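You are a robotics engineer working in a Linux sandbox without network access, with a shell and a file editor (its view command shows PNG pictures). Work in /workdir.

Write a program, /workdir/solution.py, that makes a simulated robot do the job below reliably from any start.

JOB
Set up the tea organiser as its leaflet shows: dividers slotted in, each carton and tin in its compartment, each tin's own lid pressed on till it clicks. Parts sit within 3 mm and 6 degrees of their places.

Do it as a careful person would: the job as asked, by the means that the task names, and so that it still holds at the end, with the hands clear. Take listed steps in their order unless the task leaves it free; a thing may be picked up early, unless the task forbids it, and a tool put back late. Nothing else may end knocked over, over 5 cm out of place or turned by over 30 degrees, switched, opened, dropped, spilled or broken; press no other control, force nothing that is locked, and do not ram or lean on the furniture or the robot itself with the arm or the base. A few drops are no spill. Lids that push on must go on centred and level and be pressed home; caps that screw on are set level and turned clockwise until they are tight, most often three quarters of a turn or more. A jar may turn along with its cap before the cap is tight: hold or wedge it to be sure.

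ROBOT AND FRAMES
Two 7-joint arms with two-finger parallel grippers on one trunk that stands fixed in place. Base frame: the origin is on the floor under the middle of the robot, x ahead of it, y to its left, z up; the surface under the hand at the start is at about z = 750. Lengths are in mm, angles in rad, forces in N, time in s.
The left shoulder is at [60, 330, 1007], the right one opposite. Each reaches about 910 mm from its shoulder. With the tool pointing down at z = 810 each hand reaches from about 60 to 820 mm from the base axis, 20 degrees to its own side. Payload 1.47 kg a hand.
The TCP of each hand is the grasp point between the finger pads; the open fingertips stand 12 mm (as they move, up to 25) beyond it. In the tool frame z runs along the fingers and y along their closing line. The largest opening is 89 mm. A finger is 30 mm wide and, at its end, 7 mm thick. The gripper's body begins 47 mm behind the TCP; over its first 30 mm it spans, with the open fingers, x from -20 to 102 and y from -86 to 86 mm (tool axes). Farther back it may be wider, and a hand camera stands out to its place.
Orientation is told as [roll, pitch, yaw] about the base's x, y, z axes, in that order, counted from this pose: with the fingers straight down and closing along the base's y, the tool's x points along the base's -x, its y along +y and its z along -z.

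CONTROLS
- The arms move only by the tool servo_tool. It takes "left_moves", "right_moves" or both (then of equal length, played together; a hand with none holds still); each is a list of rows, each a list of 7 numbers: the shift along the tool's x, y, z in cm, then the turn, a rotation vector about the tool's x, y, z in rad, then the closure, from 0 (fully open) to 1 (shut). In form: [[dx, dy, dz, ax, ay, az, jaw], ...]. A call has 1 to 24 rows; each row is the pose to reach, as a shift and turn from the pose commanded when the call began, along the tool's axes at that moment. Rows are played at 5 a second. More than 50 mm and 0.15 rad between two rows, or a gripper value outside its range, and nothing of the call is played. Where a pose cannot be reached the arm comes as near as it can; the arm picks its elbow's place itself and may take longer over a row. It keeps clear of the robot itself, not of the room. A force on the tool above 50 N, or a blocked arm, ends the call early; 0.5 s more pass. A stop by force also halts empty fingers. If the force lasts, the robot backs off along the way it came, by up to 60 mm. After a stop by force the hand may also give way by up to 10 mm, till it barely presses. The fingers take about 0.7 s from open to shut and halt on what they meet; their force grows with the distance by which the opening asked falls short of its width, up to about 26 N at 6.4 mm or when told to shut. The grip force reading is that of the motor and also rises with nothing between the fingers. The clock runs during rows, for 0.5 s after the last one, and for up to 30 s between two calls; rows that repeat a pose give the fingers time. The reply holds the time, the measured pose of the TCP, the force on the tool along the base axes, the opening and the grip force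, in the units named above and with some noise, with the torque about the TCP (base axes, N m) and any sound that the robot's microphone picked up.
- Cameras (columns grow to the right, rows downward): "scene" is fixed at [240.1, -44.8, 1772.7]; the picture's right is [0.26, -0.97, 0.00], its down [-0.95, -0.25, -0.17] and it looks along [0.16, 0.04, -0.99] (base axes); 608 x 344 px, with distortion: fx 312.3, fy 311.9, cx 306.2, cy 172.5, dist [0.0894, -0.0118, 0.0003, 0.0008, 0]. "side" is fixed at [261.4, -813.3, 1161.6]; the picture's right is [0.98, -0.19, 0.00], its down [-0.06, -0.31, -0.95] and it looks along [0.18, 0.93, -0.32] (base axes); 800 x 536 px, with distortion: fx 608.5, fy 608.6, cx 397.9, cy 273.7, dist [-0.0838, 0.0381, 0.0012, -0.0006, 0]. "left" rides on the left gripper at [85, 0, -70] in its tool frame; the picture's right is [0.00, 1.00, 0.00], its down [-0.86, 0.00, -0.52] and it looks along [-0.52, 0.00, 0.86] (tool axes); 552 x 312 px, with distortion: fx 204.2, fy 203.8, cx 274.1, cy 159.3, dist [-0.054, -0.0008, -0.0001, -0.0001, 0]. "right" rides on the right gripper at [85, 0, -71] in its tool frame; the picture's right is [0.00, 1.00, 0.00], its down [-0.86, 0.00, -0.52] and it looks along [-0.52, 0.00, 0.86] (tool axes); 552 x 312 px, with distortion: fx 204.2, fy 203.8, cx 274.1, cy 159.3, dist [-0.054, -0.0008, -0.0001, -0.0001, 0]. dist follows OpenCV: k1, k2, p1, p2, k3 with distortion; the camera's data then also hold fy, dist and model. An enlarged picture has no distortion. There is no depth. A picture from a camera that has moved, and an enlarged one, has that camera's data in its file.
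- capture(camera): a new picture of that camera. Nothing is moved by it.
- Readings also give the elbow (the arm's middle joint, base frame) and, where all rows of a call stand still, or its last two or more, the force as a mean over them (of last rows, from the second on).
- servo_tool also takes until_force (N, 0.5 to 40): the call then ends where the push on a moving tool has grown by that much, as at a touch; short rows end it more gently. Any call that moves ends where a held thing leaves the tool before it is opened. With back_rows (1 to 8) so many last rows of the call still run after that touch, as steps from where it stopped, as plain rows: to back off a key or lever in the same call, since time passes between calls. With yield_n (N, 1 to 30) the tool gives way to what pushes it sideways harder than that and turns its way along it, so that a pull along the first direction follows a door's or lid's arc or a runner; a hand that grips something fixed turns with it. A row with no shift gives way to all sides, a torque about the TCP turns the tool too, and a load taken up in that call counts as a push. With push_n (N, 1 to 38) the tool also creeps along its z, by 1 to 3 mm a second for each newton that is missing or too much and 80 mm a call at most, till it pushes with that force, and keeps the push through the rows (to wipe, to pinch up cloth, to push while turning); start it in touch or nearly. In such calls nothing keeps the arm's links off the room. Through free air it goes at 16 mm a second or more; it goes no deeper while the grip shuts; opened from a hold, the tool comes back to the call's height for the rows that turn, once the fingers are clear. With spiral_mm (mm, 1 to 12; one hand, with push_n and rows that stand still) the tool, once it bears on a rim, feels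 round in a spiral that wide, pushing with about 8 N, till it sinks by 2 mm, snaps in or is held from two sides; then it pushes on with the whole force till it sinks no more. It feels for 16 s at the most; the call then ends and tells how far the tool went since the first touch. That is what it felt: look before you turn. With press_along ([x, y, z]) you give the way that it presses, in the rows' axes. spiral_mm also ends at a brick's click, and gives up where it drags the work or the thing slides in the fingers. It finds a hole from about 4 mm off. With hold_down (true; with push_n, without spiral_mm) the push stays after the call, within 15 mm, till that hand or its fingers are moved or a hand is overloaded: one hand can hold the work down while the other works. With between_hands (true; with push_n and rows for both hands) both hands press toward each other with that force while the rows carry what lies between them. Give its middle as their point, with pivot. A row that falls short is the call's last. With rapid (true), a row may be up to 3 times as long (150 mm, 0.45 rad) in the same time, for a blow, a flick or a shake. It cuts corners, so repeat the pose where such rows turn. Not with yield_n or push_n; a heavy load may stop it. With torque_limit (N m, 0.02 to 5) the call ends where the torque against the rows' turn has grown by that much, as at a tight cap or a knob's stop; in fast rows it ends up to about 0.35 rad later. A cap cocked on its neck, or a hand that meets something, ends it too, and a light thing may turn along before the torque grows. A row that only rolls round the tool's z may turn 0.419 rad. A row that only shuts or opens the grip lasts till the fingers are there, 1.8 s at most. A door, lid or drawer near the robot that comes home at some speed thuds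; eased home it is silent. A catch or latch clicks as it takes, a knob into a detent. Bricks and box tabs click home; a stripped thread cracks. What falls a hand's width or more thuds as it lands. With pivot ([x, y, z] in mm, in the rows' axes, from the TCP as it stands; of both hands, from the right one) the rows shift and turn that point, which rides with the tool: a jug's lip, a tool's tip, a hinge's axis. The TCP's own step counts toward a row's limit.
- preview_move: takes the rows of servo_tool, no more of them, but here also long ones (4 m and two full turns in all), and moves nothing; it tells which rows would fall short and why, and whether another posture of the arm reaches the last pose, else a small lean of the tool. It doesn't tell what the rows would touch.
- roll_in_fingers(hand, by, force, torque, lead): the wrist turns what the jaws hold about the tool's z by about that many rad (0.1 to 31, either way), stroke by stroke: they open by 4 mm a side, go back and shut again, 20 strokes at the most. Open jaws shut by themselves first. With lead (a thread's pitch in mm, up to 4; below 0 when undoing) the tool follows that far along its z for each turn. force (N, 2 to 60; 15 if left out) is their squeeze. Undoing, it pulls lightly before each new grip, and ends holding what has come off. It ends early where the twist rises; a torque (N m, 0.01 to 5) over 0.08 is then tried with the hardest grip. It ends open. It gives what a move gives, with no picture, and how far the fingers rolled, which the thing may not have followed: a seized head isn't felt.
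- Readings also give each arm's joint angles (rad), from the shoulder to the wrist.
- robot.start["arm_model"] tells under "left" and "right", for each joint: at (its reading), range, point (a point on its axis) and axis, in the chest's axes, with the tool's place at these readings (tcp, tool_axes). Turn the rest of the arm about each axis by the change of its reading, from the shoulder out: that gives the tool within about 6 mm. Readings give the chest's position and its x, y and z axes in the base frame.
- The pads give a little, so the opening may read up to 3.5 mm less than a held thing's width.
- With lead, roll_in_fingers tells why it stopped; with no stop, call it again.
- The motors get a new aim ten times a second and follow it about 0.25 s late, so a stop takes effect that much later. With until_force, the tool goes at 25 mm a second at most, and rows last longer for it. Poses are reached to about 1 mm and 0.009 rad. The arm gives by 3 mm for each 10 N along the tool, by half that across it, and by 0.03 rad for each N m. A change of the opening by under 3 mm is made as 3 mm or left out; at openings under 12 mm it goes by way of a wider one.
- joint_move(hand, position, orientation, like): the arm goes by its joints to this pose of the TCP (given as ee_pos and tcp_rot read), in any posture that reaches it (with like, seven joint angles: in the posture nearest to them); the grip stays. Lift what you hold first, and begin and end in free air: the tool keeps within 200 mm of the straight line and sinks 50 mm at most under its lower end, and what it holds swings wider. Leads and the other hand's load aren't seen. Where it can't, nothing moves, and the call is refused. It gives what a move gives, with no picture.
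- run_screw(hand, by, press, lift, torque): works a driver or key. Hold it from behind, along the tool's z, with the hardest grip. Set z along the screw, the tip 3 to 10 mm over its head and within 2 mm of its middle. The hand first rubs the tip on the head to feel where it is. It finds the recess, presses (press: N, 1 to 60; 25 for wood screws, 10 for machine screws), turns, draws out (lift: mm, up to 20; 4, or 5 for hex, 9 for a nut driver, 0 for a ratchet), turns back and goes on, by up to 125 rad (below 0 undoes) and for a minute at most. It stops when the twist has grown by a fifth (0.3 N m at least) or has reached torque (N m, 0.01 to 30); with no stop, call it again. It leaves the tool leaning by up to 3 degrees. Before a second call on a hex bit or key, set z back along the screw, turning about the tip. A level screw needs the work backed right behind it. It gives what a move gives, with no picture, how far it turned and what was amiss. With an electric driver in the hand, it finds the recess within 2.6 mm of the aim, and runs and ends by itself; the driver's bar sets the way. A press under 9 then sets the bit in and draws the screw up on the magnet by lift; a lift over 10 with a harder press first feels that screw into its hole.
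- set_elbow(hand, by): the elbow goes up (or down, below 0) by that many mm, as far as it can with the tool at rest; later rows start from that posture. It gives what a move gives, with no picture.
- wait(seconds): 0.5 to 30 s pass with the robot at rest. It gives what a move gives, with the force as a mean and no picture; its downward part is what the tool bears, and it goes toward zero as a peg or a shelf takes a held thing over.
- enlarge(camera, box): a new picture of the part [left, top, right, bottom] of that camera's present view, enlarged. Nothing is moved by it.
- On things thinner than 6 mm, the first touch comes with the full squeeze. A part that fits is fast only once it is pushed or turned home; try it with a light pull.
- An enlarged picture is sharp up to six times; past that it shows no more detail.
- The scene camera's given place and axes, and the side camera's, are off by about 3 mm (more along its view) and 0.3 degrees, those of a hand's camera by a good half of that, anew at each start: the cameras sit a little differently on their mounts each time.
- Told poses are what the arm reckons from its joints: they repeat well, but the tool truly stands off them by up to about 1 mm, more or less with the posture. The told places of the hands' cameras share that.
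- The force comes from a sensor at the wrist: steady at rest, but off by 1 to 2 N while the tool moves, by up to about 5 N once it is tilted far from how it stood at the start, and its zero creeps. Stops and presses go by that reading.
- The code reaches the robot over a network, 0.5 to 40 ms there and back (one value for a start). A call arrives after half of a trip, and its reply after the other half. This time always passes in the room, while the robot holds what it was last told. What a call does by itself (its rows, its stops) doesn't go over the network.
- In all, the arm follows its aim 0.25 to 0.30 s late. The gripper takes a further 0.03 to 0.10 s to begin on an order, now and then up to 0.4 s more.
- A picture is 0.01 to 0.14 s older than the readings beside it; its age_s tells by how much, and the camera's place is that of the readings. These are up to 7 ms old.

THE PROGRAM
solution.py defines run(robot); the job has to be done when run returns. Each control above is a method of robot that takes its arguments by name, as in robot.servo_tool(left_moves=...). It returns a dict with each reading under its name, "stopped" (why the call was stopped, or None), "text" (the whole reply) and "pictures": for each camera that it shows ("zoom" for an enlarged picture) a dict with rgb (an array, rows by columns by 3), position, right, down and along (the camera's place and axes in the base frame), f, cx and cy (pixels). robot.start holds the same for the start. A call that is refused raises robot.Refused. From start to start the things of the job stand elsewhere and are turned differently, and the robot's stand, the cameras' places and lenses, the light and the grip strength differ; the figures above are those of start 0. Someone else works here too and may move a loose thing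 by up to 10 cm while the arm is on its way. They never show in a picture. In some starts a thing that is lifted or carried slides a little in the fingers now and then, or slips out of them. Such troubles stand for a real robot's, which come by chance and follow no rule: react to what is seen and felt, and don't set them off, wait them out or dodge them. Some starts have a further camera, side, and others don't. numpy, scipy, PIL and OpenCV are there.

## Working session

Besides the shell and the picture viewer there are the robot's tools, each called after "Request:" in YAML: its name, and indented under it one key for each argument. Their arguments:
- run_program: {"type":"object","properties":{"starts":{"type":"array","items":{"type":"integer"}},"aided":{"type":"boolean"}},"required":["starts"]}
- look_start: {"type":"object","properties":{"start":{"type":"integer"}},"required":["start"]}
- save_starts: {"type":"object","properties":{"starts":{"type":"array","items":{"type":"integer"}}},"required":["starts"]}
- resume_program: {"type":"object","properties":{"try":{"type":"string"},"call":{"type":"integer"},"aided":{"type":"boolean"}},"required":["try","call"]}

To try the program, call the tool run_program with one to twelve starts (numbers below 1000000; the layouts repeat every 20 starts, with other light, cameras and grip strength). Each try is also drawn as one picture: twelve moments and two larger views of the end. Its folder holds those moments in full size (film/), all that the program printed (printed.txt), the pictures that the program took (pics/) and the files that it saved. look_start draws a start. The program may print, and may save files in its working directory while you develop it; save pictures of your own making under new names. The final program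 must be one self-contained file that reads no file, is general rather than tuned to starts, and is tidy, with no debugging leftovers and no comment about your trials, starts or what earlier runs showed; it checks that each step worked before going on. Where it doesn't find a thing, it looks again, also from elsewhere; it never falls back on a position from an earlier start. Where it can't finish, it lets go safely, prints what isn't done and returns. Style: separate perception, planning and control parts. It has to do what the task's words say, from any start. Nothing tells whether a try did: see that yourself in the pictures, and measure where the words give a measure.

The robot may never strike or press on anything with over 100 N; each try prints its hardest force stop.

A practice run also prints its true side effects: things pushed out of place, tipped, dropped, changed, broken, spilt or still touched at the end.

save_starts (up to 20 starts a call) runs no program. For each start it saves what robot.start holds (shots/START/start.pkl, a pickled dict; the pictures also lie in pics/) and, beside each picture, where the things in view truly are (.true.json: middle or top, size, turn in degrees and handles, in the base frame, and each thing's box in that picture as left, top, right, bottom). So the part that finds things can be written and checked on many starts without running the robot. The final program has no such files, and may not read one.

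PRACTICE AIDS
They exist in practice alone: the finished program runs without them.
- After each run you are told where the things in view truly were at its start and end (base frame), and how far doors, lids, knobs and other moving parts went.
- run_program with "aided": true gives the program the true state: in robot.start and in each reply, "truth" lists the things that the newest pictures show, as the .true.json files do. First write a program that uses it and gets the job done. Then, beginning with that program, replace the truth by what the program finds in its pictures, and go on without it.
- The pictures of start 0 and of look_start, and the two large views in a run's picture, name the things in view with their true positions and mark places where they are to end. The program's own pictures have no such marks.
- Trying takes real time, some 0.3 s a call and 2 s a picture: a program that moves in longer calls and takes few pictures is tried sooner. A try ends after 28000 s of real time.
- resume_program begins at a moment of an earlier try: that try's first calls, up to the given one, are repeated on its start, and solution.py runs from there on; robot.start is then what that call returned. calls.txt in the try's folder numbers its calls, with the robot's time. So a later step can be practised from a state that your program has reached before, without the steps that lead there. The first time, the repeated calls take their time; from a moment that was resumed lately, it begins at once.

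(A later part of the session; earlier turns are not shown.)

View /tmp/v/m.png

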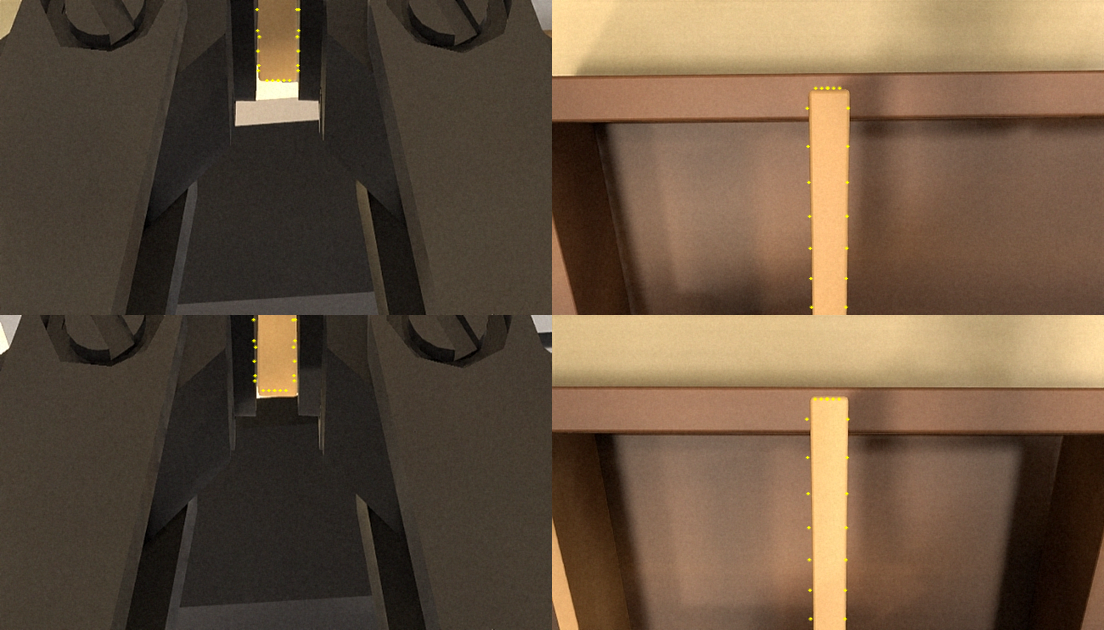

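```bash
cd /workdir && wc -l src/*.py && cat src/a_geometry.py src/b_models.py
```

```text
   166 src/a_geometry.py
   241 src/b_models.py
   789 src/c_perception.py
   297 src/d_planning.py
   215 src/e_control.py
   422 src/f_job.py
  2130 total
"""Sets up the tea organiser as its leaflet shows.

Order of work: long divider, short dividers, cartons, tins, lids.  Lengths are in mm, angles in
rad, forces in N.  The file has these parts: geometry, models, perception, planning, control, job.
"""
from collections import Counter
from contextlib import suppress
from dataclasses import dataclass
from functools import cached_property
from itertools import product

import cv2
import numpy as np
from scipy import ndimage
from scipy.spatial import ConvexHull
from scipy.spatial.transform import Rotation
from scipy.stats import siegelslopes

# ======================================================================================
# Geometry
# ======================================================================================

UP = np.array([0.0, 0.0, 1.0])


def turn(rotvec):
    return Rotation.from_rotvec(rotvec).as_matrix()


def wrap(angle, period=2 * np.pi):
    return (angle + period / 2) % period - period / 2


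class Pose:
    """A rigid frame: origin p and axes R (as columns)."""

    def __init__(self, p=(0, 0, 0), R=np.eye(3)):
        self.p, self.R = np.array(p, float), np.array(R, float)

    @staticmethod
    def level(x, y, z, yaw=0.0):
        return Pose((x, y, z), turn(UP * yaw))

    def __matmul__(self, other):
        if isinstance(other, Pose):
            return Pose(self.p + self.R @ other.p, self.R @ other.R)
        return np.asarray(other, float) @ self.R.T + self.p

    def inverse(self):
        return Pose(-self.R.T @ self.p, self.R.T)

    def shifted(self, by):
        return Pose(self.p + by, self.R)

    def at_height(self, z):
        return Pose((*self.p[:2], z), self.R)

    def backed(self, distance):
        """Drawn back against its own z."""
        return self.shifted(-distance * self.R[:, 2])

    def levelled(self, z):
        return Pose.level(*self.p[:2], z, self.yaw)

    def nudged(self, twist):
        """Shifted and turned along its own axes."""
        return self @ Pose(twist[:3], turn(twist[3:]))

    def twist_to(self, other):
        step = self.inverse() @ other
        return np.r_[step.p, Rotation.from_matrix(step.R).as_rotvec()]

    @property
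    def yaw(self):
        return np.arctan2(-self.R[0, 1], self.R[1, 1])

    @property
    def tilt(self):
        return np.arccos(min(1.0, abs(self.R[2, 2])))


class Solid:
    """A convex body, the meet of the half spaces normal . x < offset."""

    def __init__(self, normals, offsets):
        self.normals, self.offsets = np.array(normals, float), np.array(offsets, float)

    @staticmethod
    def box(low, high):
        return Solid(np.vstack([np.eye(3), -np.eye(3)]), np.r_[high, np.negative(low)])

    @staticmethod
    def cylinder(radius, bottom, top):
        return Solid(np.vstack([circle(1, 0, 32), UP, -UP]), np.r_[[radius] * 32, top, -bottom])

    def placed(self, pose, margin=0.0):
        normals = self.normals @ pose.R.T
        return Solid(normals, self.offsets + normals @ pose.p + margin)

    def distance(self, points):
        return (points @ self.normals.T - self.offsets).max(axis=-1)

    def entry(self, eye, points):
        """Where the sight lines from the eye (0) to the points (1) enter the body; inf if they do not."""
        start = self.normals @ eye - self.offsets
        rate = points @ self.normals.T - self.offsets - start
        crossing = -start / np.where(rate == 0, 1e-9, rate)
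        enter = np.where(rate < 0, crossing, 0).max(axis=-1)
        leave = np.where(rate >= 0, crossing, 1).min(axis=-1)
        return np.where(enter < leave, enter, np.inf)


def first_hit(solids, eye, points):
    """Where the sight lines from the eye (0) to the points (1) meet the first solid; 1 if none."""
    nearest = np.ones(points.shape[:-1])
    for solid in solids:
        nearest = np.minimum(nearest, solid.entry(eye, points))
    return nearest


def unit(vectors):
    return vectors / (np.linalg.norm(vectors, axis=-1, keepdims=True) + 1e-9)


def axes_from(first, second):
    """Right-angled axes: one along the first vector, the next toward the second."""
    third = unit(np.cross(first, second))
    return np.column_stack([unit(first), np.cross(third, unit(first)), third])


def circle(radius, z, count):
    angles = np.arange(count) * 2 * np.pi / count
    return np.c_[radius * np.cos(angles), radius * np.sin(angles), np.full(count, z)]


def line_edge(a, b, spacing=5.0):
    """Samples of a straight edge, as rows of point and tangent, keeping off its two ends."""
    a, b = np.array(a, float), np.array(b, float)
    length = np.linalg.norm(b - a)
    count = max(1, int(length / spacing))
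    points = a + np.outer((np.arange(count) + 0.5) / count, b - a)
    return np.c_[points, np.tile((b - a) / length, (count, 1))]


def loop_edge(corners, spacing=5.0):
    pairs = zip(corners, np.roll(corners, -1, axis=0))
    return np.vstack([line_edge(a, b, spacing) for a, b in pairs])


def rectangle(half_x, half_y, z):
    return np.array([(half_x, half_y, z), (-half_x, half_y, z),
                     (-half_x, -half_y, z), (half_x, -half_y, z)], float)


def circle_edge(radius, z, count=48):
    return np.c_[circle(radius, z, count), np.cross(UP, circle(1, 0, count))]


def box_edges(half_x, half_y, height, spacing=5.0):
    foot, top = rectangle(half_x, half_y, 0), rectangle(half_x, half_y, height)
    uprights = [line_edge(a, b, spacing) for a, b in zip(foot, top)]
    return np.vstack([loop_edge(foot, spacing), loop_edge(top, spacing), *uprights])


def grid(*axes):
    return np.stack(np.meshgrid(*axes, indexing='ij'), axis=-1)
from a_geometry import *
# ======================================================================================
# Models: the kit, the leaflet's plan and the hand
# ======================================================================================

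TABLE = 750.0
FLOOR, RIM = 6.0, 42.0        # heights of the organiser's floor and rim
PITCH = 65.0                  # from one compartment to the next
STAND_FLOOR, STAND_PITCH = 4.0, 35.0
LID_SEAT = 59.0               # height of a lid's lower edge on its tin
LEAFLET_SLOPE = 2.0           # the leaflet's board leans back at least so far: rise over run
LABEL_SPAN = 1.15             # a tin's label reaches so far to either side of the tin's front


@dataclass(eq=False)
class Shape:
    """A part's form.  Its origin is the middle of its underside, z is up, -y is its front."""
    kind: str
    size: tuple
    solids: list
    edges: np.ndarray
    symmetry: float           # the least turn that leaves the form as it was; 0 if it is round
    barrel: tuple = None      # radius, bottom and top of a round wall; what is above it is bare metal
    marks: np.ndarray = None  # rows of two points and a normal: unlike spots that tell up from down

    @property
    def middle(self):
        return UP * self.size[2] / 2

    def outline(self, eye):
        """The edges that a picture taken from the eye (in the part's frame) can show."""
        if self.barrel is None:
            return self.edges
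        radius, bottom, top = self.barrel
        spread = np.arccos(radius / max(np.hypot(*eye[:2]), radius))
        sides = []
        for angle in np.arctan2(eye[1], eye[0]) + np.array([-spread, spread]):
            x, y = radius * np.cos(angle), radius * np.sin(angle)
            sides.append(line_edge((x, y, bottom), (x, y, top), 3.0))
        return np.vstack([self.edges, *sides])

    @cached_property
    def points(self):
        """Points all over the part: on its edges, its tops and its outer walls."""
        spans = (np.linspace(-size / 2, size / 2, int(size / 5) + 2) for size in self.size[:2])
        spots, hull = grid(*spans, [0.0]).reshape(-1, 3), self.skin(6.0)[0]
        points = [self.edges[:, :3]]
        for solid in self.solids:
            top = spots + UP * solid.offsets[solid.normals[:, 2].argmax()]
            points += [top[solid.distance(top) < 0.1], hull[solid.distance(hull) < 1.5]]
        return np.vstack(points)

    def skin(self, spacing):
        """Points all over the part's hull, and their normals scaled by the area that each stands for."""
        size = np.array(self.size)
        counts = np.maximum(np.round(size / spacing), 1)
        points, normals = [], []
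        for axis, side in product(range(3), (-1, 1)):
            spans = [(np.arange(count) + 0.5) / count - 0.5 for count in counts]
            spans[axis] = [side / 2]
            face = grid(*spans).reshape(-1, 3) * size
            points.append(face)
            area = size.prod() / size[axis] / len(face)
            normals.append(np.tile(side * area * np.eye(3)[axis], (len(face), 1)))
        points, normals = np.vstack(points), np.vstack(normals)
        if not self.symmetry:
            outward = unit(points[:, :2])
            points[:, :2] = outward * abs(points[:, :2]).max(axis=1, keepdims=True)
            normals[:, :2] = outward * abs(normals[:, :2]).max(axis=1, keepdims=True)
        return points + self.middle, normals

    def corners(self, margin=0.0):
        length, width, height = self.size
        return np.vstack([rectangle(length / 2 + margin, width / 2 + margin, z) for z in (0, height)])


def marks_around(first, second, normal, count):
    """Marks given for the part's front, repeated at count places around it."""
    rows = np.stack(np.broadcast_arrays(first, second, normal), axis=-2).reshape(-1, 3, 3)
    return np.vstack([rows @ turn(UP * 2 * np.pi * k / count).T for k in range(count)])


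def organiser_shape():
    outer, inner, half_groove, depth = np.array([103, 70.5]), np.array([95, 62.5]), 3.1, 3.7
    solids = [Solid.box((*-outer, 0), (*outer, FLOOR))]
    edges = [box_edges(*outer, RIM)]
    for quarter in range(4):
        wall = Pose.level(0, 0, 0, quarter * np.pi / 2)
        face, half = np.roll(inner, quarter)
        solids.append(Solid.box((face, -half - 8, 0), (face + 8, half + 8, RIM)).placed(wall))
        grooves = [-PITCH / 2, PITCH / 2] if quarter % 2 else [0.0]
        stops = [-half, *(g + side * half_groove for g in grooves for side in (-1, 1)), half]
        lines = [((face, a, RIM), (face, b, RIM)) for a, b in zip(stops[::2], stops[1::2])]
        for y in stops[1:-1]:
            lines += [((face, y, RIM), (face + depth, y, RIM)), ((face, y, 18), (face, y, RIM))]
        edges += [line_edge(wall @ a, wall @ b) for a, b in lines]
    return Shape('organiser', (*2 * outer, RIM), solids, np.vstack(edges), np.pi)


def block_shape(kind, length, width, height):
    solid = Solid.box((-length / 2, -width / 2, 0), (length / 2, width / 2, height))
    edges = box_edges(length / 2, width / 2, height, 4.0)
    return Shape(kind, (length, width, height), [solid], edges, np.pi / (2 if length == width else 1))


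def stand_shape():
    shape = block_shape('stand', 160.0, 96.0, 15.0)
    stops = [-48.0, *(k * STAND_PITCH + side * 3.3 for k in (-1, 0, 1) for side in (-1, 1)), 48.0]
    shape.solids = [Solid.box((-80, -48, 0), (80, 48, STAND_FLOOR)),
                    *(Solid.box((-80, a, 0), (80, b, 15)) for a, b in zip(stops[::2], stops[1::2]))]
    return shape


def carton_shape(height):
    """The lettering near a carton's top tells its top from its bottom."""
    shape = block_shape('carton', 52.0, 52.0, height)
    letters = grid(np.arange(-20, 19, 1.5), [-26], np.array([0.81, 0.83, 0.85]) * height)
    shape.marks = marks_around(letters, letters + (1.8, 0, 0), (0, -1, 0), 4)
    return shape


def squeezed(shape, direction, width):
    """A carton as it is between fingers that close along the direction."""
    size = list(shape.size)
    size[int(np.argmax(np.abs(direction)))] = width
    return block_shape(shape.kind, *size)


def divider_shape(length, notches, notch_heights):
    shape = block_shape('divider', length, 5.0, 36.0)
    ends = [line_edge((x, -1.8, 36), (x, 1.8, 36), 0.7) for x in (-length / 2, length / 2)]
    shape.edges = np.vstack([shape.edges, *ends])
    gaps = grid(notches, [-2.5], notch_heights)
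    shape.marks = marks_around(gaps, gaps + (8, 0, 0), (0, -1, 0), 2)
    return shape


def tin_shape():
    solids = [Solid.cylinder(26.0, 0, 58.5), Solid.cylinder(24.8, 58.5, 65.0)]
    rings = ((26.0, 0), (26.0, 58.5), (24.85, 64.9), (23.9, 66.0), (22.3, 66.0))
    edges = np.vstack([circle_edge(*ring) for ring in rings])
    return Shape('tin', (52.0, 52.0, 66.0), solids, edges, 0.0, (26.0, 0, 58.5))


def lid_shape():
    edges = np.vstack([circle_edge(*ring) for ring in ((27.0, 0.3), (26.25, 9.4), (24.9, 11.2))])
    hollow = marks_around((0, -24.5, 3), (0, -15, 9.5), (0, 0.5, -0.85), 24)
    return Shape('lid', (55.0, 55.0, 11.0), [Solid.cylinder(26.2, 0, 9.6)], edges, 0.0, None, hollow)


@dataclass(eq=False)
class Part:
    name: str
    shape: Shape
    colour: str
    home: 'Part' = None       # the part that the leaflet puts it in or on
    place: Pose = None        # where, in that part's frame
    holder: 'Part' = None     # the part that it now sits in or on, if any
    pose: Pose = None         # where it was last seen, in the base frame; None while it is held
    doubted: bool = False     # whether it has to be looked for
    label_read: bool = False  # of a tin: whether its pose tells where its label faces
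    closed: bool = False      # of a tin and its lid: whether they have clicked together

    @property
    def kind(self):
        return self.shape.kind

    @property
    def upright(self):
        return self.pose.R[2, 2] > np.cos(0.07)

    def at_home(self, shift, angle):
        """Whether it is upright and within the shift and the angle of its place."""
        twist = (self.home.pose @ self.place).twist_to(self.pose)
        turned = wrap(twist[5], self.shape.symmetry) if self.shape.symmetry else twist[5] * self.label_read
        return self.upright and np.linalg.norm(twist[:3]) < shift and abs(turned) < angle

    @property
    def done(self):
        if self.kind == 'tin' and self.closed:
            return True
        finished = {'tin': self.label_read, 'lid': self.closed}.get(self.kind, True)
        return finished and not self.doubted and self.holder is self.home and self.at_home(2.0, 0.07)

    def solids(self, margin=0.0):
        return [solid.placed(self.pose, margin) for solid in self.shape.solids]


def leaflet_steps(organiser):
    """The leaflet's steps, each a list of parts.  The tins' row is the one by the name plate."""
    def cell(column, row, yaw=0.0):
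        return Pose.level(column * PITCH, row * PITCH / 2, FLOOR, yaw)

    long_shape = divider_shape(196.0, [-PITCH / 2, PITCH / 2], [24, 27, 30, 33])
    short_shape = divider_shape(131.0, [0], [3, 6, 9, 12])
    long = [Part('long divider', long_shape, 'pine', organiser, cell(0, 0))]
    short = [Part(f'{name} short divider', short_shape, 'pine', organiser, cell(column, 0, np.pi / 2))
             for name, column in (('left', -0.5), ('right', 0.5))]
    fillings = ('sweetener', 'yellow', 68.0, 1), ('sugar', 'white', 88.0, -1), ('stirrer', 'black', 112.0, 0)
    cartons = [Part(f'{name} carton', carton_shape(height), colour, organiser, cell(column, 1))
               for name, colour, height, column in fillings]
    tins = [Part(f'{colour} tin', tin_shape(), colour, organiser, cell(column, -1))
            for colour, column in (('green', 0), ('red', -1), ('blue', 1))]
    lids = [Part(f'{tin.colour} lid', lid_shape(), tin.colour, tin, Pose(UP * LID_SEAT)) for tin in tins]
    return [long, short, cartons, tins, lids]


FULL_OPENING = 89.0
POINTING_DOWN = np.diag([-1.0, 1.0, -1.0])


def tool_pose(x, y, z, yaw):
    """The tool pointing down.  At yaw 0 its camera is on the robot's side."""
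    return Pose((x, y, z), turn(UP * yaw) @ POINTING_DOWN)


def fingertip(opening):
    """How far the fingertips stand beyond the TCP: the fingers swing on 55 mm links."""
    return np.sqrt(55.0 ** 2 - (opening / 2 - 9.0) ** 2) - 29.5


def hand_boxes(opening, camera=True, fingers=True):
    """The hand's bulk as boxes (low and high corner) in the tool frame."""
    pad, tip = opening / 2, fingertip(opening)
    boxes = [((-21, -52, -83), (28, 52, -47)), ((-56, -52, -200), (38, 52, -82))]
    if camera:
        boxes += [((73, -16, -100), (111, 16, -65)), ((38, -8, -135), (75, 8, -85))]
    finger = [((-15.7, pad, tip - 40), (15.7, pad + 7, tip)),
              ((-8, pad, tip - 40), (8, pad + 13.5, tip - 9.5)),
              ((-14, pad - 4, -50), (14, pad + 17.5, tip - 39))]
    finger += [((-8, 0, -82), (8, pad + 25.5 + 8 * k, tip - 44 - 7.5 * k)) for k in range(4)]
    for (x0, y0, z0), (x1, y1, z1) in finger * fingers:
        boxes += [((x0, y0, z0), (x1, y1, z1)), ((x0, -y1, z0), (x1, -y0, z1))]
    return np.array(boxes, float)


def hand_points(opening):
    """Points all through the hand, in the tool frame."""
    blocks = [grid(*(np.linspace(low, high, int((high - low) / 9) + 2) for low, high in box.T))
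              for box in hand_boxes(opening)]
    return np.vstack([block.reshape(-1, 3) for block in blocks])
```

```bash
cd /workdir && cat src/e_control.py
```

```text
from d_planning import *
# ======================================================================================
# Control
# ======================================================================================

ROWS_PER_SECOND, MAX_ROWS = 5, 24
ROW_UNITS = np.array([0.1, 0.1, 0.1, 1, 1, 1])            # rows tell shifts in cm
EMPTY_PACE, LOADED_PACE = (210.0, 0.7), (75.0, 0.45)      # mm/s and rad/s


class Setback(Exception):
    """A move did not work as planned."""


class Hand:
    """One arm with its gripper and camera."""

    def __init__(self, robot, name):
        self.robot, self.name = robot, name
        self.arm = Arm(1 if name == 'left' else -1)
        self.clicked = False                       # whether a click was heard since it last took a part
        self.read(robot.start)
        self.aim = self.pose                       # the commanded pose, which the rows count from
        self.opening = FULL_OPENING
        self.part, self.load = None, None          # the part that it took, and its pose in the tool frame
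        self.least_width = 0.0                     # any less between the fingers, and the part is gone
        self.parked = False
        self.correction = np.zeros(6)
        self.table_tone = None
        self.start_view = View(robot.start['pictures'][name])
        self.mount = self.pose.inverse() @ self.start_view.told

    # ---- Sensing ------------------------------------------------------------------------

    def read(self, reply):
        def value(key):
            return np.array(reply[f'{self.name}_{key}'], float)

        axes = Rotation.from_euler('xyz', value('tcp_rot')).as_matrix() @ POINTING_DOWN
        self.pose, self.width = Pose(value('ee_pos'), axes), float(value('grip_width'))
        self.clicked |= 'snap' in reply.get('text', '')

    @property
    def holding(self):
        return self.part is not None and self.width > self.least_width

    def check_load(self):
        if self.part and not self.holding:
            raise Setback('it slipped out of the fingers')

    def near(self, pose, tolerance=2.0):
        return np.abs(pose.twist_to(self.pose) * [1, 1, 1, 100, 100, 100]).max() < tolerance

    def bulk(self):
        """Points all through the hand and over what it holds, in the tool frame."""
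        points = hand_points(self.width)
        return np.vstack([points, self.load @ self.part.shape.points]) if self.part else points

    def look(self, points=None, at_load=False):
        """A picture from the hand's camera; with points, enlarged around them."""
        if points is None:
            picture = self.robot.capture(camera=self.name)['pictures'][self.name]
        else:
            box = frame_around(self.start_view, self.start_view.project(points, self.pose @ self.mount))
            picture = self.robot.enlarge(camera=self.name, box=box)['pictures']['zoom']
        boxes = hand_boxes(self.width, camera=False, fingers=not (at_load and self.part.kind == 'divider'))
        blockers = [Solid.box(*box).placed(self.pose, 1.0) for box in boxes]
        if self.part and not at_load:
            blockers += [solid.placed(self.pose @ self.load, 0.7) for solid in self.part.shape.solids]
        return View(picture, self.pose @ self.mount, self.correction, blockers, self.table_tone)

    # ---- Moving through free air --------------------------------------------------------

    def follow(self, poses, speed=None, **options):
        """Goes straight from pose to pose, as far as it reaches.  Returns whether a force stopped it."""
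        pace = LOADED_PACE if self.part else EMPTY_PACE
        waypoints, last = [], self.aim
        for pose in poses:
            twist = last.twist_to(pose)
            seconds = max(np.linalg.norm(twist[:3]) / (speed or pace[0]), np.linalg.norm(twist[3:]) / pace[1])
            count = int(seconds * ROWS_PER_SECOND) + 1
            waypoints += [last.nudged(twist * k / count) for k in range(1, count + 1)]
            last = pose
        closure = float(np.clip(1 - self.opening / FULL_OPENING, 0, 1))
        self.parked = False
        while waypoints:
            batch, waypoints = waypoints[:MAX_ROWS], waypoints[MAX_ROWS:]
            rows = [[*map(float, self.aim.twist_to(pose) * ROW_UNITS), closure] for pose in batch]
            try:
                reply = self.robot.servo_tool(**{f'{self.name}_moves': rows}, **options)
            except self.robot.Refused as refusal:
                raise Setback(f'the {self.name} arm refused a move') from refusal
            self.read(reply)
            short = reply['stopped'] or 'out of reach' in reply['text']
            self.aim = self.pose if short else batch[-1]
            if 'left the tool' in (reply['stopped'] or ''):
                self.least_width = np.inf
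            self.check_load()
            if short:
                return bool(reply['stopped'])
        return False

    def move(self, *poses):
        if self.follow([*poses, poses[-1]]):
            raise Setback(f'the {self.name} arm met something')

    def rise(self, height):
        if self.aim.p[2] < height - 1:
            self.move(self.aim.at_height(height))

    def swing_to(self, pose):
        """Goes to the pose by the joints.  Returns whether there was a way."""
        angles = Rotation.from_matrix(pose.R @ POINTING_DOWN).as_euler('xyz')
        try:
            self.read(self.robot.joint_move(hand=self.name, position=pose.p.tolist(),
                                            orientation=angles.tolist(), like=self.arm.posture(pose)))
        except self.robot.Refused:
            return False
        self.aim, self.parked = pose if self.near(pose) else self.pose, False
        self.check_load()
        return True

    def safe_height(self, pose):
        """The height from which the hand may go by the joints, when it is turned like the pose."""
        return HIGH + max(0.0, -(self.bulk() @ pose.R[2]).min() - 26)

    def travel(self, goal):
        """Goes over everything on the table to the pose, or to a safe height above it."""
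        self.rise(self.safe_height(self.aim))
        goal = goal.at_height(max(goal.p[2], self.safe_height(goal)))
        if not self.swing_to(goal):
            self.move(*self.arm.route(self.aim, goal, self.safe_height))

    def carry(self, goal, scene):
        """Takes the load to above the pose, no higher than what stands under its way calls for."""
        route = self.arm.route(self.aim, goal, carrying_height(scene, self.bulk()))
        self.move(route[0], *route)
        if not self.near(route[-1]):
            self.travel(route[-1])
            self.move(route[-1])
        if not self.near(route[-1], 10.0):
            raise Setback(f'the {self.name} hand does not get there')

    def park(self):
        if not self.parked:
            self.travel(self.arm.pose_at(self.arm.rest, self.arm.spin(self.aim)))
        self.parked = True

    def steer(self, misfit, tolerance, lever=60.0):
        """Corrects the pose till misfit(), a twist, leaves all within lever of the TCP within tolerance.
        The arm ignores small steps, so each correction backs off first in what is to change."""
        tries = np.zeros(2)
        while True:
            error = misfit()
            off = np.array([abs(error[:3] * (1, 1, 0.3)).max(), lever * abs(error[3:] * (0.2, 0.2, 1)).max()])
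            needed = off >= tolerance * (1 + tries / 12)
            if not needed.any():
                return
            if tries.max() >= 10:
                raise Setback(f'the {self.name} hand does not come to its aim')
            gains = needed * np.where(off > 1.0, 1.0, np.maximum(1 / (tries + 1.5), 0.35))
            tries += needed
            goal = self.aim.nudged(error * np.repeat(gains, 3))
            self.move(goal.nudged(np.array([0, 0, -5.0 * needed[0], 0, 0, 0.04 * needed[1]])), goal)

    # ---- Moving into touch --------------------------------------------------------------

    def lower(self, height, speed=None, force=4.0):
        """Goes straight down to the height, or till it touches.  Returns whether it touched."""
        return self.follow([self.aim.at_height(height)], speed, until_force=force)

    def sink(self, height):
        """Goes slowly down to about the height, past light touches that give way."""
        before = np.inf
        while height + 2.0 < self.pose.p[2] < before - 0.7:
            before = self.pose.p[2]
            self.lower(height - 2.0, 7)

    def push(self, force):
        """Presses down with the force and lets up again.  Under load the arm springs away from its
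        shoulder, which would drag the work along, so it aims toward the shoulder by as much."""
        outward = turn(UP * self.arm.bearing(self.aim.p))[:, 0]
        self.follow([self.aim.shifted(-30 * (UP + 0.3 * outward))], 12, until_force=force)

    # ---- Gripping -----------------------------------------------------------------------

    def set_opening(self, opening):
        self.opening = float(np.clip(opening, 0, FULL_OPENING))
        self.follow([self.aim] * 2)

    def grasp(self, part, pose, plan):
        """Comes along the tool's axis at the part, which is at the pose, and closes on it."""
        goal, start = pose @ plan.grip, self.aim
        self.steer(lambda: self.pose.twist_to(goal) * (1, 1, 0, 1, 1, 1), 0.6)
        left = self.pose.twist_to(goal)[2]
        touched = self.follow([self.aim.backed(-left)], until_force=4.0)
        if self.pose.twist_to(goal)[2] > 3.0:
            self.move(start)
            raise Setback('the fingers did not get to it')
        if touched:
            self.move(self.aim.backed(0.8))
        load = self.pose.inverse() @ pose
        self.set_opening(0)
        if not -3.5 < self.width - plan.width < 2.5 or self.width < 1.0:
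            self.set_opening(plan.opening)
            self.move(start)
            raise Setback('the fingers did not close on it')
        self.part, self.load, self.least_width, self.clicked = part, load, self.width / 2, False

    def release(self, width, gap=RELEASE_GAP):
        """Opens the fingers by the gap beyond the width.  Returns where the part then should be."""
        pose = self.pose @ self.load
        self.part, self.load = None, None
        self.set_opening(max(width + 2 * gap, 14))
        return pose
```

```bash
cd /workdir && cat src/f_job.py
```

```text
from e_control import *
# ======================================================================================
# The job
# ======================================================================================

MOVES_PER_PART = 24
HOVER = {'divider': RIM - FLOOR + 3.0, 'carton': RIM - FLOOR + 10.0, 'tin': RIM - FLOOR + 10.0,
         'lid': TRANSIT - TABLE - FLOOR - LID_SEAT}       # how high over its seat a part is lined up


def around(part, margin):
    return part.pose @ part.shape.corners(margin)


class Job:
    def __init__(self, robot):
        self.robot, self.scene = robot, Scene()
        self.hands = [Hand(robot, 'right'), Hand(robot, 'left')]
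        self.arms = [hand.arm for hand in self.hands]
        self.plan = None          # by which the part in hand was taken
        self.failed = []          # the tool poses of grips that did not work
        self.moves, self.searches = Counter(), Counter()      # how many each part has taken

    def hand_of(self, arm):
        return self.hands[self.arms.index(arm)]

    def other(self, hand):
        return self.hands[1 - self.hands.index(hand)]

    def loaded_hand(self):
        return next((hand for hand in self.hands if hand.part), None)

    def hand_for(self, arm):
        """The hand of that arm, once the other one is out of its way."""
        hand = self.hand_of(arm)
        self.other(hand).park()
        return hand

    def hand_near(self, point):
        """The hand that holds a part, else the one that is best placed to look at the point."""
        def effort(hand):
            return np.linalg.norm(point - hand.arm.shoulder) + 150 * hand.parked - 1000 * bool(hand.part)

        return self.hand_for(min(self.hands, key=effort).arm)

    # ---- The first look at the table ----------------------------------------------------

    def overview(self):
        """Views of the whole table, by camera: from the scene's, and from two places for each hand."""
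        for hand in self.hands:
            hand.park()
        whole = View(self.robot.start['pictures']['scene'])
        box = frame_around(whole, whole.project(grid((210, 760), (-360, 330), [TABLE + 30]).reshape(-1, 3)))
        views = {None: [View(self.robot.enlarge(camera='scene', box=box)['pictures']['zoom'])]}
        for hand in self.hands:
            side, views[hand] = hand.arm.side, []
            self.hand_for(hand.arm)
            for x, y, yaw in ((470, 270, -np.pi / 2), (275, 110, 0.0)):
                hand.travel(tool_pose(x, y * side, 1060, yaw * side))
                views[hand].append(hand.look())
        for hand, taken in views.items():
            for view in taken:
                view.table_tone = view.measure_table_tone()
            if hand:
                hand.table_tone = taken[-1].table_tone
        return views

    def calibrate(self, hand):
        """Looks at the organiser from its four sides, which corrects the camera's mounting."""
        organiser = self.scene.organiser
        self.hand_for(hand.arm)
        yaws = organiser.pose.yaw + np.arange(4) * np.pi / 2
        poses = [hand.arm.nearest_pose(tool_pose(*organiser.pose.p[:2], TABLE + 175, yaw) @ (40, 0, 0), yaw)
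                 for yaw in yaws]
        views = []
        for pose in sorted(poses, key=hand.arm.spin, reverse=hand.arm.spin(hand.aim) > 0):
            hand.travel(pose)
            hand.move(pose)
            views.append(hand.look(around(organiser, 4)))
        correction, fit = calibrate(organiser.shape, organiser.pose, views, ())
        if fit.support < 0.8:
            raise Setback('the organiser is not where it was seen')
        hand.correction, organiser.pose = correction, fit.pose.levelled(TABLE)
        return views

    def hunt(self, part, views):
        """Searches the views for a part, and adds views from all over the table till it shows."""
        lookouts = [(arm, np.array([x, y * arm.side, TABLE]))
                    for x, y in ((640, 150), (380, 260)) for arm in self.arms]
        while not self.scene.find(part, views):
            if not lookouts:
                raise Setback(f'the {part.name} was not found')
            arm, point = lookouts.pop(0)
            views += self.look_around(self.hand_for(arm), point)

    def confirm(self, part, views):
        """Searches on till a look from close by bears out where the part was found."""
        for _ in range(3):
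            close_views = self.look_around(self.hand_near(part.pose.p), part.pose.p)
            if self.scene.sight(part, close_views):
                return
            views += close_views
            self.hunt(part, views)
        raise Setback(f'the {part.name} was not found')

    def survey(self):
        """Finds all parts and whatever else stands on the table."""
        scene = self.scene
        for part in scene.parts:
            part.pose = None
        taken = self.overview()
        views = sum(taken.values(), [])
        scene.find_table(views)
        self.hunt(scene.organiser, views)
        close_views = []
        for hand in self.hands[::-1]:
            close_views += self.calibrate(hand)
            for view in taken[hand]:
                view.camera = view.told.nudged(hand.correction)
        align(taken[None][0], scene.organiser)
        standing = scene.of_kind('stand', 'lid', 'tin', 'carton')
        for part in sorted(standing, key=lambda part: part.colour == 'white'):
            self.hunt(part, views)
            if part.colour == 'white':            # so is much else, such as cups and leaflets
                self.confirm(part, views)
        scene.find_dividers(views)
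        if not scene.find_front(views + close_views):
            raise Setback('the name plate was not found')
        scene.map_clutter(views)

    # ---- Keeping track of the parts -----------------------------------------------------

    @staticmethod
    def look_around(hand, point, half_width=150, turned=0.0):
        """Views of the table around the point, from three sides."""
        frame = point * (1, 1, 0) + grid(*[(-half_width, half_width)] * 2, [TABLE + 30]).reshape(-1, 3)
        if not hand.part:
            hand.rise(HIGH)
            hand.set_opening(FULL_OPENING)
        views = []
        for spin in np.array([2.1, 0.0, -2.1]) * np.sign(hand.arm.spin(hand.aim) or 1):
            hand.travel(hand.arm.lookout(point, spin + turned))
            views.append(hand.look(frame))
        return views

    def look_for(self, part):
        """Finds a part that has been moved or has fallen near its last place, each time from other sides.
        If it is not there, views of the whole table tell where to look next."""
        scene, point = self.scene, part.pose @ part.shape.middle
        turned = (0.0, 0.6, -0.6)[self.searches[part] % 3]
        self.searches[part] += 1
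        views, area = self.look_around(self.hand_near(point), point, 150, turned), point[:2] + [[-130], [130]]
        if not scene.refind(part, views, area):
            scene.refind(part, views + sum(self.overview().values(), []), WORK_AREA, least_support=0.0)
            raise Setback('it was not found')
        part.doubted = False
        scene.recheck(scene.known(part, scene.organiser), views, area)

    def watch(self, hand, part):
        """Takes a close look at a part, which has to be about where it is expected."""
        expected, view = around(part, 0), hand.look(around(part, 10))
        if not self.scene.sight(part, [view]) or np.linalg.norm(around(part, 0) - expected, axis=1).max() > 6:
            part.doubted = True
            raise Setback('it is not where it was seen')
        return view

    def read_tin(self, hand, tin):
        """Looks at the tin's wall from one side after another till an end of its label shows."""
        views = []
        while not tin.label_read:
            views.append(self.watch(hand, tin))
            yaw, certain = read_label(tin.pose, views, self.scene.solids(tin))
            tin.pose, tin.label_read = Pose.level(*tin.pose.p, yaw), certain or len(views) > 4
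            if not tin.label_read:
                rays = [(view.camera.p - tin.pose.p)[:2] for view in views]
                sides = [hand.arm.nearest_pose(tin.pose.p, yaw + np.pi / 2 + end)
                         for end in (-LABEL_SPAN, LABEL_SPAN)]
                hand.travel(min(sides, key=lambda pose: max(pose.R[:2, 0] @ ray for ray in rays)))

    def inspect(self, parts):
        """Looks at the organiser from all round, and at those of the parts that others do not hide."""
        organiser = self.scene.organiser
        views = self.look_around(self.hand_near(organiser.pose.p), organiser.pose.p, 110)
        if not self.scene.sight(organiser, views):
            self.look_for(organiser)
        filled = any(part.kind == 'carton' for part in parts)
        for part in parts:
            hidden = {'divider': filled, 'tin': part.closed}.get(part.kind, False)
            if not hidden:
                part.doubted = not self.scene.sight(part, views)

    # ---- Taking an upright part to its place --------------------------------------------

    def reach_for(self, part, plan, start):
        """Brings the plan's hand high over the start of its way to the part."""
        hand = self.hand_for(plan.arm)
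        hand.travel(start)
        if not hand.near(start.at_height(hand.pose.p[2]), 10.0):
            self.failed.append(part.pose @ plan.grip)
            raise Setback(f'the {hand.name} hand does not get there')
        return hand

    def take(self, hand, part, plan):
        try:
            hand.grasp(part, part.pose, plan)
        except Setback:
            part.doubted = True
            self.failed.append(part.pose @ plan.grip)
            raise
        self.plan, part.pose, part.holder = plan, None, None

    def let_go(self, hand):
        """Opens the hand and lifts it clear.  Where its part has come to rest has yet to be seen."""
        part = hand.part
        part.pose, part.doubted = hand.release(self.plan.width), True
        hand.rise(hand.safe_height(hand.aim))

    @staticmethod
    def measure_load(hand):
        """Finds the held part in the fingers."""
        shape, held = hand.part.shape, hand.pose @ hand.load
        if shape.kind == 'divider':
            ends = grid((-100, -30), (-8, 8), (5, 9)), grid((60, 100), (-12, 12), (5, 9))
            frames = [hand.pose @ end.reshape(-1, 3) for end in ends]
        else:
            frames = [held @ shape.corners(8)]
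        if shape.kind == 'carton':
            shape = squeezed(shape, hand.load.R[1], hand.width)
        fit = locate_held(shape, held, hand.pose, [hand.look(frame, at_load=True) for frame in frames])
        if fit.support > 0.5:
            hand.load = hand.pose.inverse() @ fit.pose

    def seat_pose(self, hand):
        """The pose of the tool with its part in the seat."""
        return hand.part.home.pose @ self.plan.seat @ hand.load.inverse()

    def sighted_seat_pose(self, hand):
        """The same, after a new look at the part's home."""
        home = hand.part.home
        if not self.scene.sight(home, [hand.look(around(home, 5))]):
            self.look_for(home)
            raise Setback(f'the {home.name} is not where it was seen')
        return self.seat_pose(hand)

    def put(self, hand):
        """Carries the held part home, lines it up by eye and lowers it till it rests in its seat."""
        kind, above = hand.part.kind, UP * HOVER[hand.part.kind]
        hand.carry(self.seat_pose(hand).shifted(above), self.scene)
        self.measure_load(hand)
        goal = self.sighted_seat_pose(hand).shifted(above)
        if hand.pose.p[2] > goal.p[2] + 8:
            hand.steer(lambda: hand.pose.twist_to(goal.at_height(hand.pose.p[2])), 1.0)
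            if hand.lower(goal.p[2]):
                raise Setback('it met something on the way down')
            self.measure_load(hand)
        hand.steer(lambda: hand.pose.twist_to(self.sighted_seat_pose(hand).shifted(above)),
                   {'divider': 0.25, 'lid': 0.45}.get(kind, 0.7), hand.part.shape.size[0] / 2)
        seated = self.seat_pose(hand).p[2]
        if kind == 'divider':
            hand.sink(seated)
        elif not hand.lower(seated + 10, 10 if kind == 'lid' else None):
            hand.lower(seated - 8, 6, 3.0)
        if hand.pose.p[2] > seated + (2 if kind == 'divider' else 4):
            raise Setback('it does not go in')

    def press(self, hand, lid):
        """Presses on the lid's middle with shut fingers, harder each time, till it clicks.
        It is not touched beforehand, so that it clicks under a push that takes it all the way home."""
        top = lid.pose.p[2] + lid.shape.size[2] + fingertip(0)
        hand.rise(top + 12)
        hand.set_opening(0)
        hand.move(tool_pose(*lid.pose.p[:2], top + 12, hand.aim.yaw))
        hand.lower(top + 1.5, 10, 3.0)
        for force in (26, 33, 40):
            hand.push(force)
            if hand.clicked:
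                self.scene.close(lid)
                return

    def bring_home(self, part, plan):
        hand = self.reach_for(part, plan, part.pose @ plan.grip)
        if part.kind == 'tin' and not part.label_read:
            return self.read_tin(hand, part)
        self.watch(hand, part)
        hand.set_opening(plan.opening)
        hand.lower((part.pose @ plan.grip).p[2] + GRIP_DEPTH[part.kind] + 10)
        self.watch(hand, part)
        self.take(hand, part, plan)
        try:
            self.put(hand)
        except Setback:
            if not hand.holding or (part.home.kind == 'tin' and not part.home.done):
                raise
            self.put(hand)
        hand.release(plan.width)
        part.pose, part.holder, part.doubted = part.home.pose @ plan.seat, part.home, True
        if part.kind == 'lid' and not part.closed:
            self.press(hand, part)
        hand.rise(HIGH)
        part.doubted = not self.scene.sight(part, [hand.look(around(part, 8))])

    # ---- Standing up a part that has fallen ---------------------------------------------

    def rescue(self, part):
        """Takes a part however it lies."""
        plan = plan_rescue(self.scene, part, self.arms, self.failed)
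        part.doubted = True
        if plan is None:
            raise Setback('the fingers cannot get at it')
        start = (part.pose @ plan.grip).backed(45)
        hand = self.reach_for(part, plan, start)
        hand.set_opening(plan.opening)
        if hand.lower(start.p[2]):
            self.failed.append(part.pose @ plan.grip)
            raise Setback('the hand met something on the way down')
        self.take(hand, part, plan)

    def hand_over(self, giver, taker):
        """Passes the held part to the other hand, which grips it from the part's top."""
        plan, offers = plan_handover(giver.part.shape, self.plan, taker.arm)
        giver.rise(giver.safe_height(giver.aim))
        taker.set_opening(plan.opening)
        for offer in offers:
            waiting = {giver: (offer @ self.plan.grip).backed(90), taker: (offer @ plan.grip).backed(90)}
            if all(hand.swing_to(pose) for hand, pose in waiting.items()):
                break
        else:
            raise Setback('the hands cannot meet')
        try:
            giver.move(offer @ self.plan.grip)
            taker.move((offer @ plan.grip).backed(40))
            taker.grasp(giver.part, giver.pose @ giver.load, plan)
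            giver.release(self.plan.width, APPROACH_GAP)
            self.plan = plan
        finally:
            empty = taker if giver.part else giver
            empty.move(waiting[empty])

    def set_down(self, hand):
        """Puts the held part on a free spot of the table, upright if the grip allows."""
        goal = plan_set_down(self.scene, hand.part, self.plan, hand.pose)
        if goal is None:
            raise Setback('there is no room to set it down')
        hand.carry(goal, self.scene)
        if not hand.lower(goal.p[2] + 12):
            hand.lower(goal.p[2] - 6, 8, 5.0)
        self.let_go(hand)

    def put_aside(self, hand):
        """Sets the held part down, by way of the other hand if only that can stand it up.
        A carton would not bear the squeeze of two hands: it is laid down for a better grip."""
        if hand.part.kind != 'carton' and not stands_up(self.plan.grip, self.plan.width):
            with suppress(Setback):
                self.hand_over(hand, self.other(hand))
            hand = self.hand_for(self.plan.arm)
            hand.travel(hand.arm.pose_at(MEETING, hand.arm.spin(hand.aim)))
        self.set_down(hand)

    # ---- The order of work --------------------------------------------------------------

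    def next_move(self, part):
        """Does what the part needs next."""
        hand = self.loaded_hand()
        if hand and not hand.holding:
            self.let_go(hand)
        elif hand:
            self.put_aside(hand)
        elif part.doubted:
            self.look_for(part)
        elif part.upright and (plan := plan_move(self.scene, part, self.arms, self.failed)):
            self.bring_home(part, plan)
        else:
            self.rescue(part)

    def finish(self, parts):
        """Works on the parts in their order till all are done."""
        trouble = 'it does not stay in its place'
        while not all(part.done for part in parts):
            part = next(part for part in parts if not part.done)
            self.moves[part] += 1
            if self.moves[part] > MOVES_PER_PART:
                raise Setback(f'{part.name}: {trouble}')
            try:
                self.next_move(part)
            except Setback as setback:
                trouble = setback

    def work(self):
        try:
            self.survey()
        except Setback:
            self.survey()
        parts = []
        for step in self.scene.steps:
            parts += step
            while not all(part.done for part in parts):
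                self.finish(parts)
                self.inspect(parts)

    def stand_back(self):
        """Puts down whatever is still held, and takes the hands out of the way."""
        for hand in sorted(self.hands, key=lambda hand: hand.part is None):
            with suppress(Setback):
                if hand.holding:
                    self.set_down(hand)
            with suppress(Setback):
                if hand.holding:
                    hand.lower(TABLE)
            with suppress(Setback):
                if hand.part:
                    self.let_go(hand)
                hand.park()


def run(robot):
    job = Job(robot)
    try:
        job.work()
    except Setback as setback:
        left = [part.name for step in job.scene.steps for part in step if not part.done]
        print(f'Stopped ({setback}). Not done: {", ".join(left) or "the last check"}.')
    job.stand_back()
```

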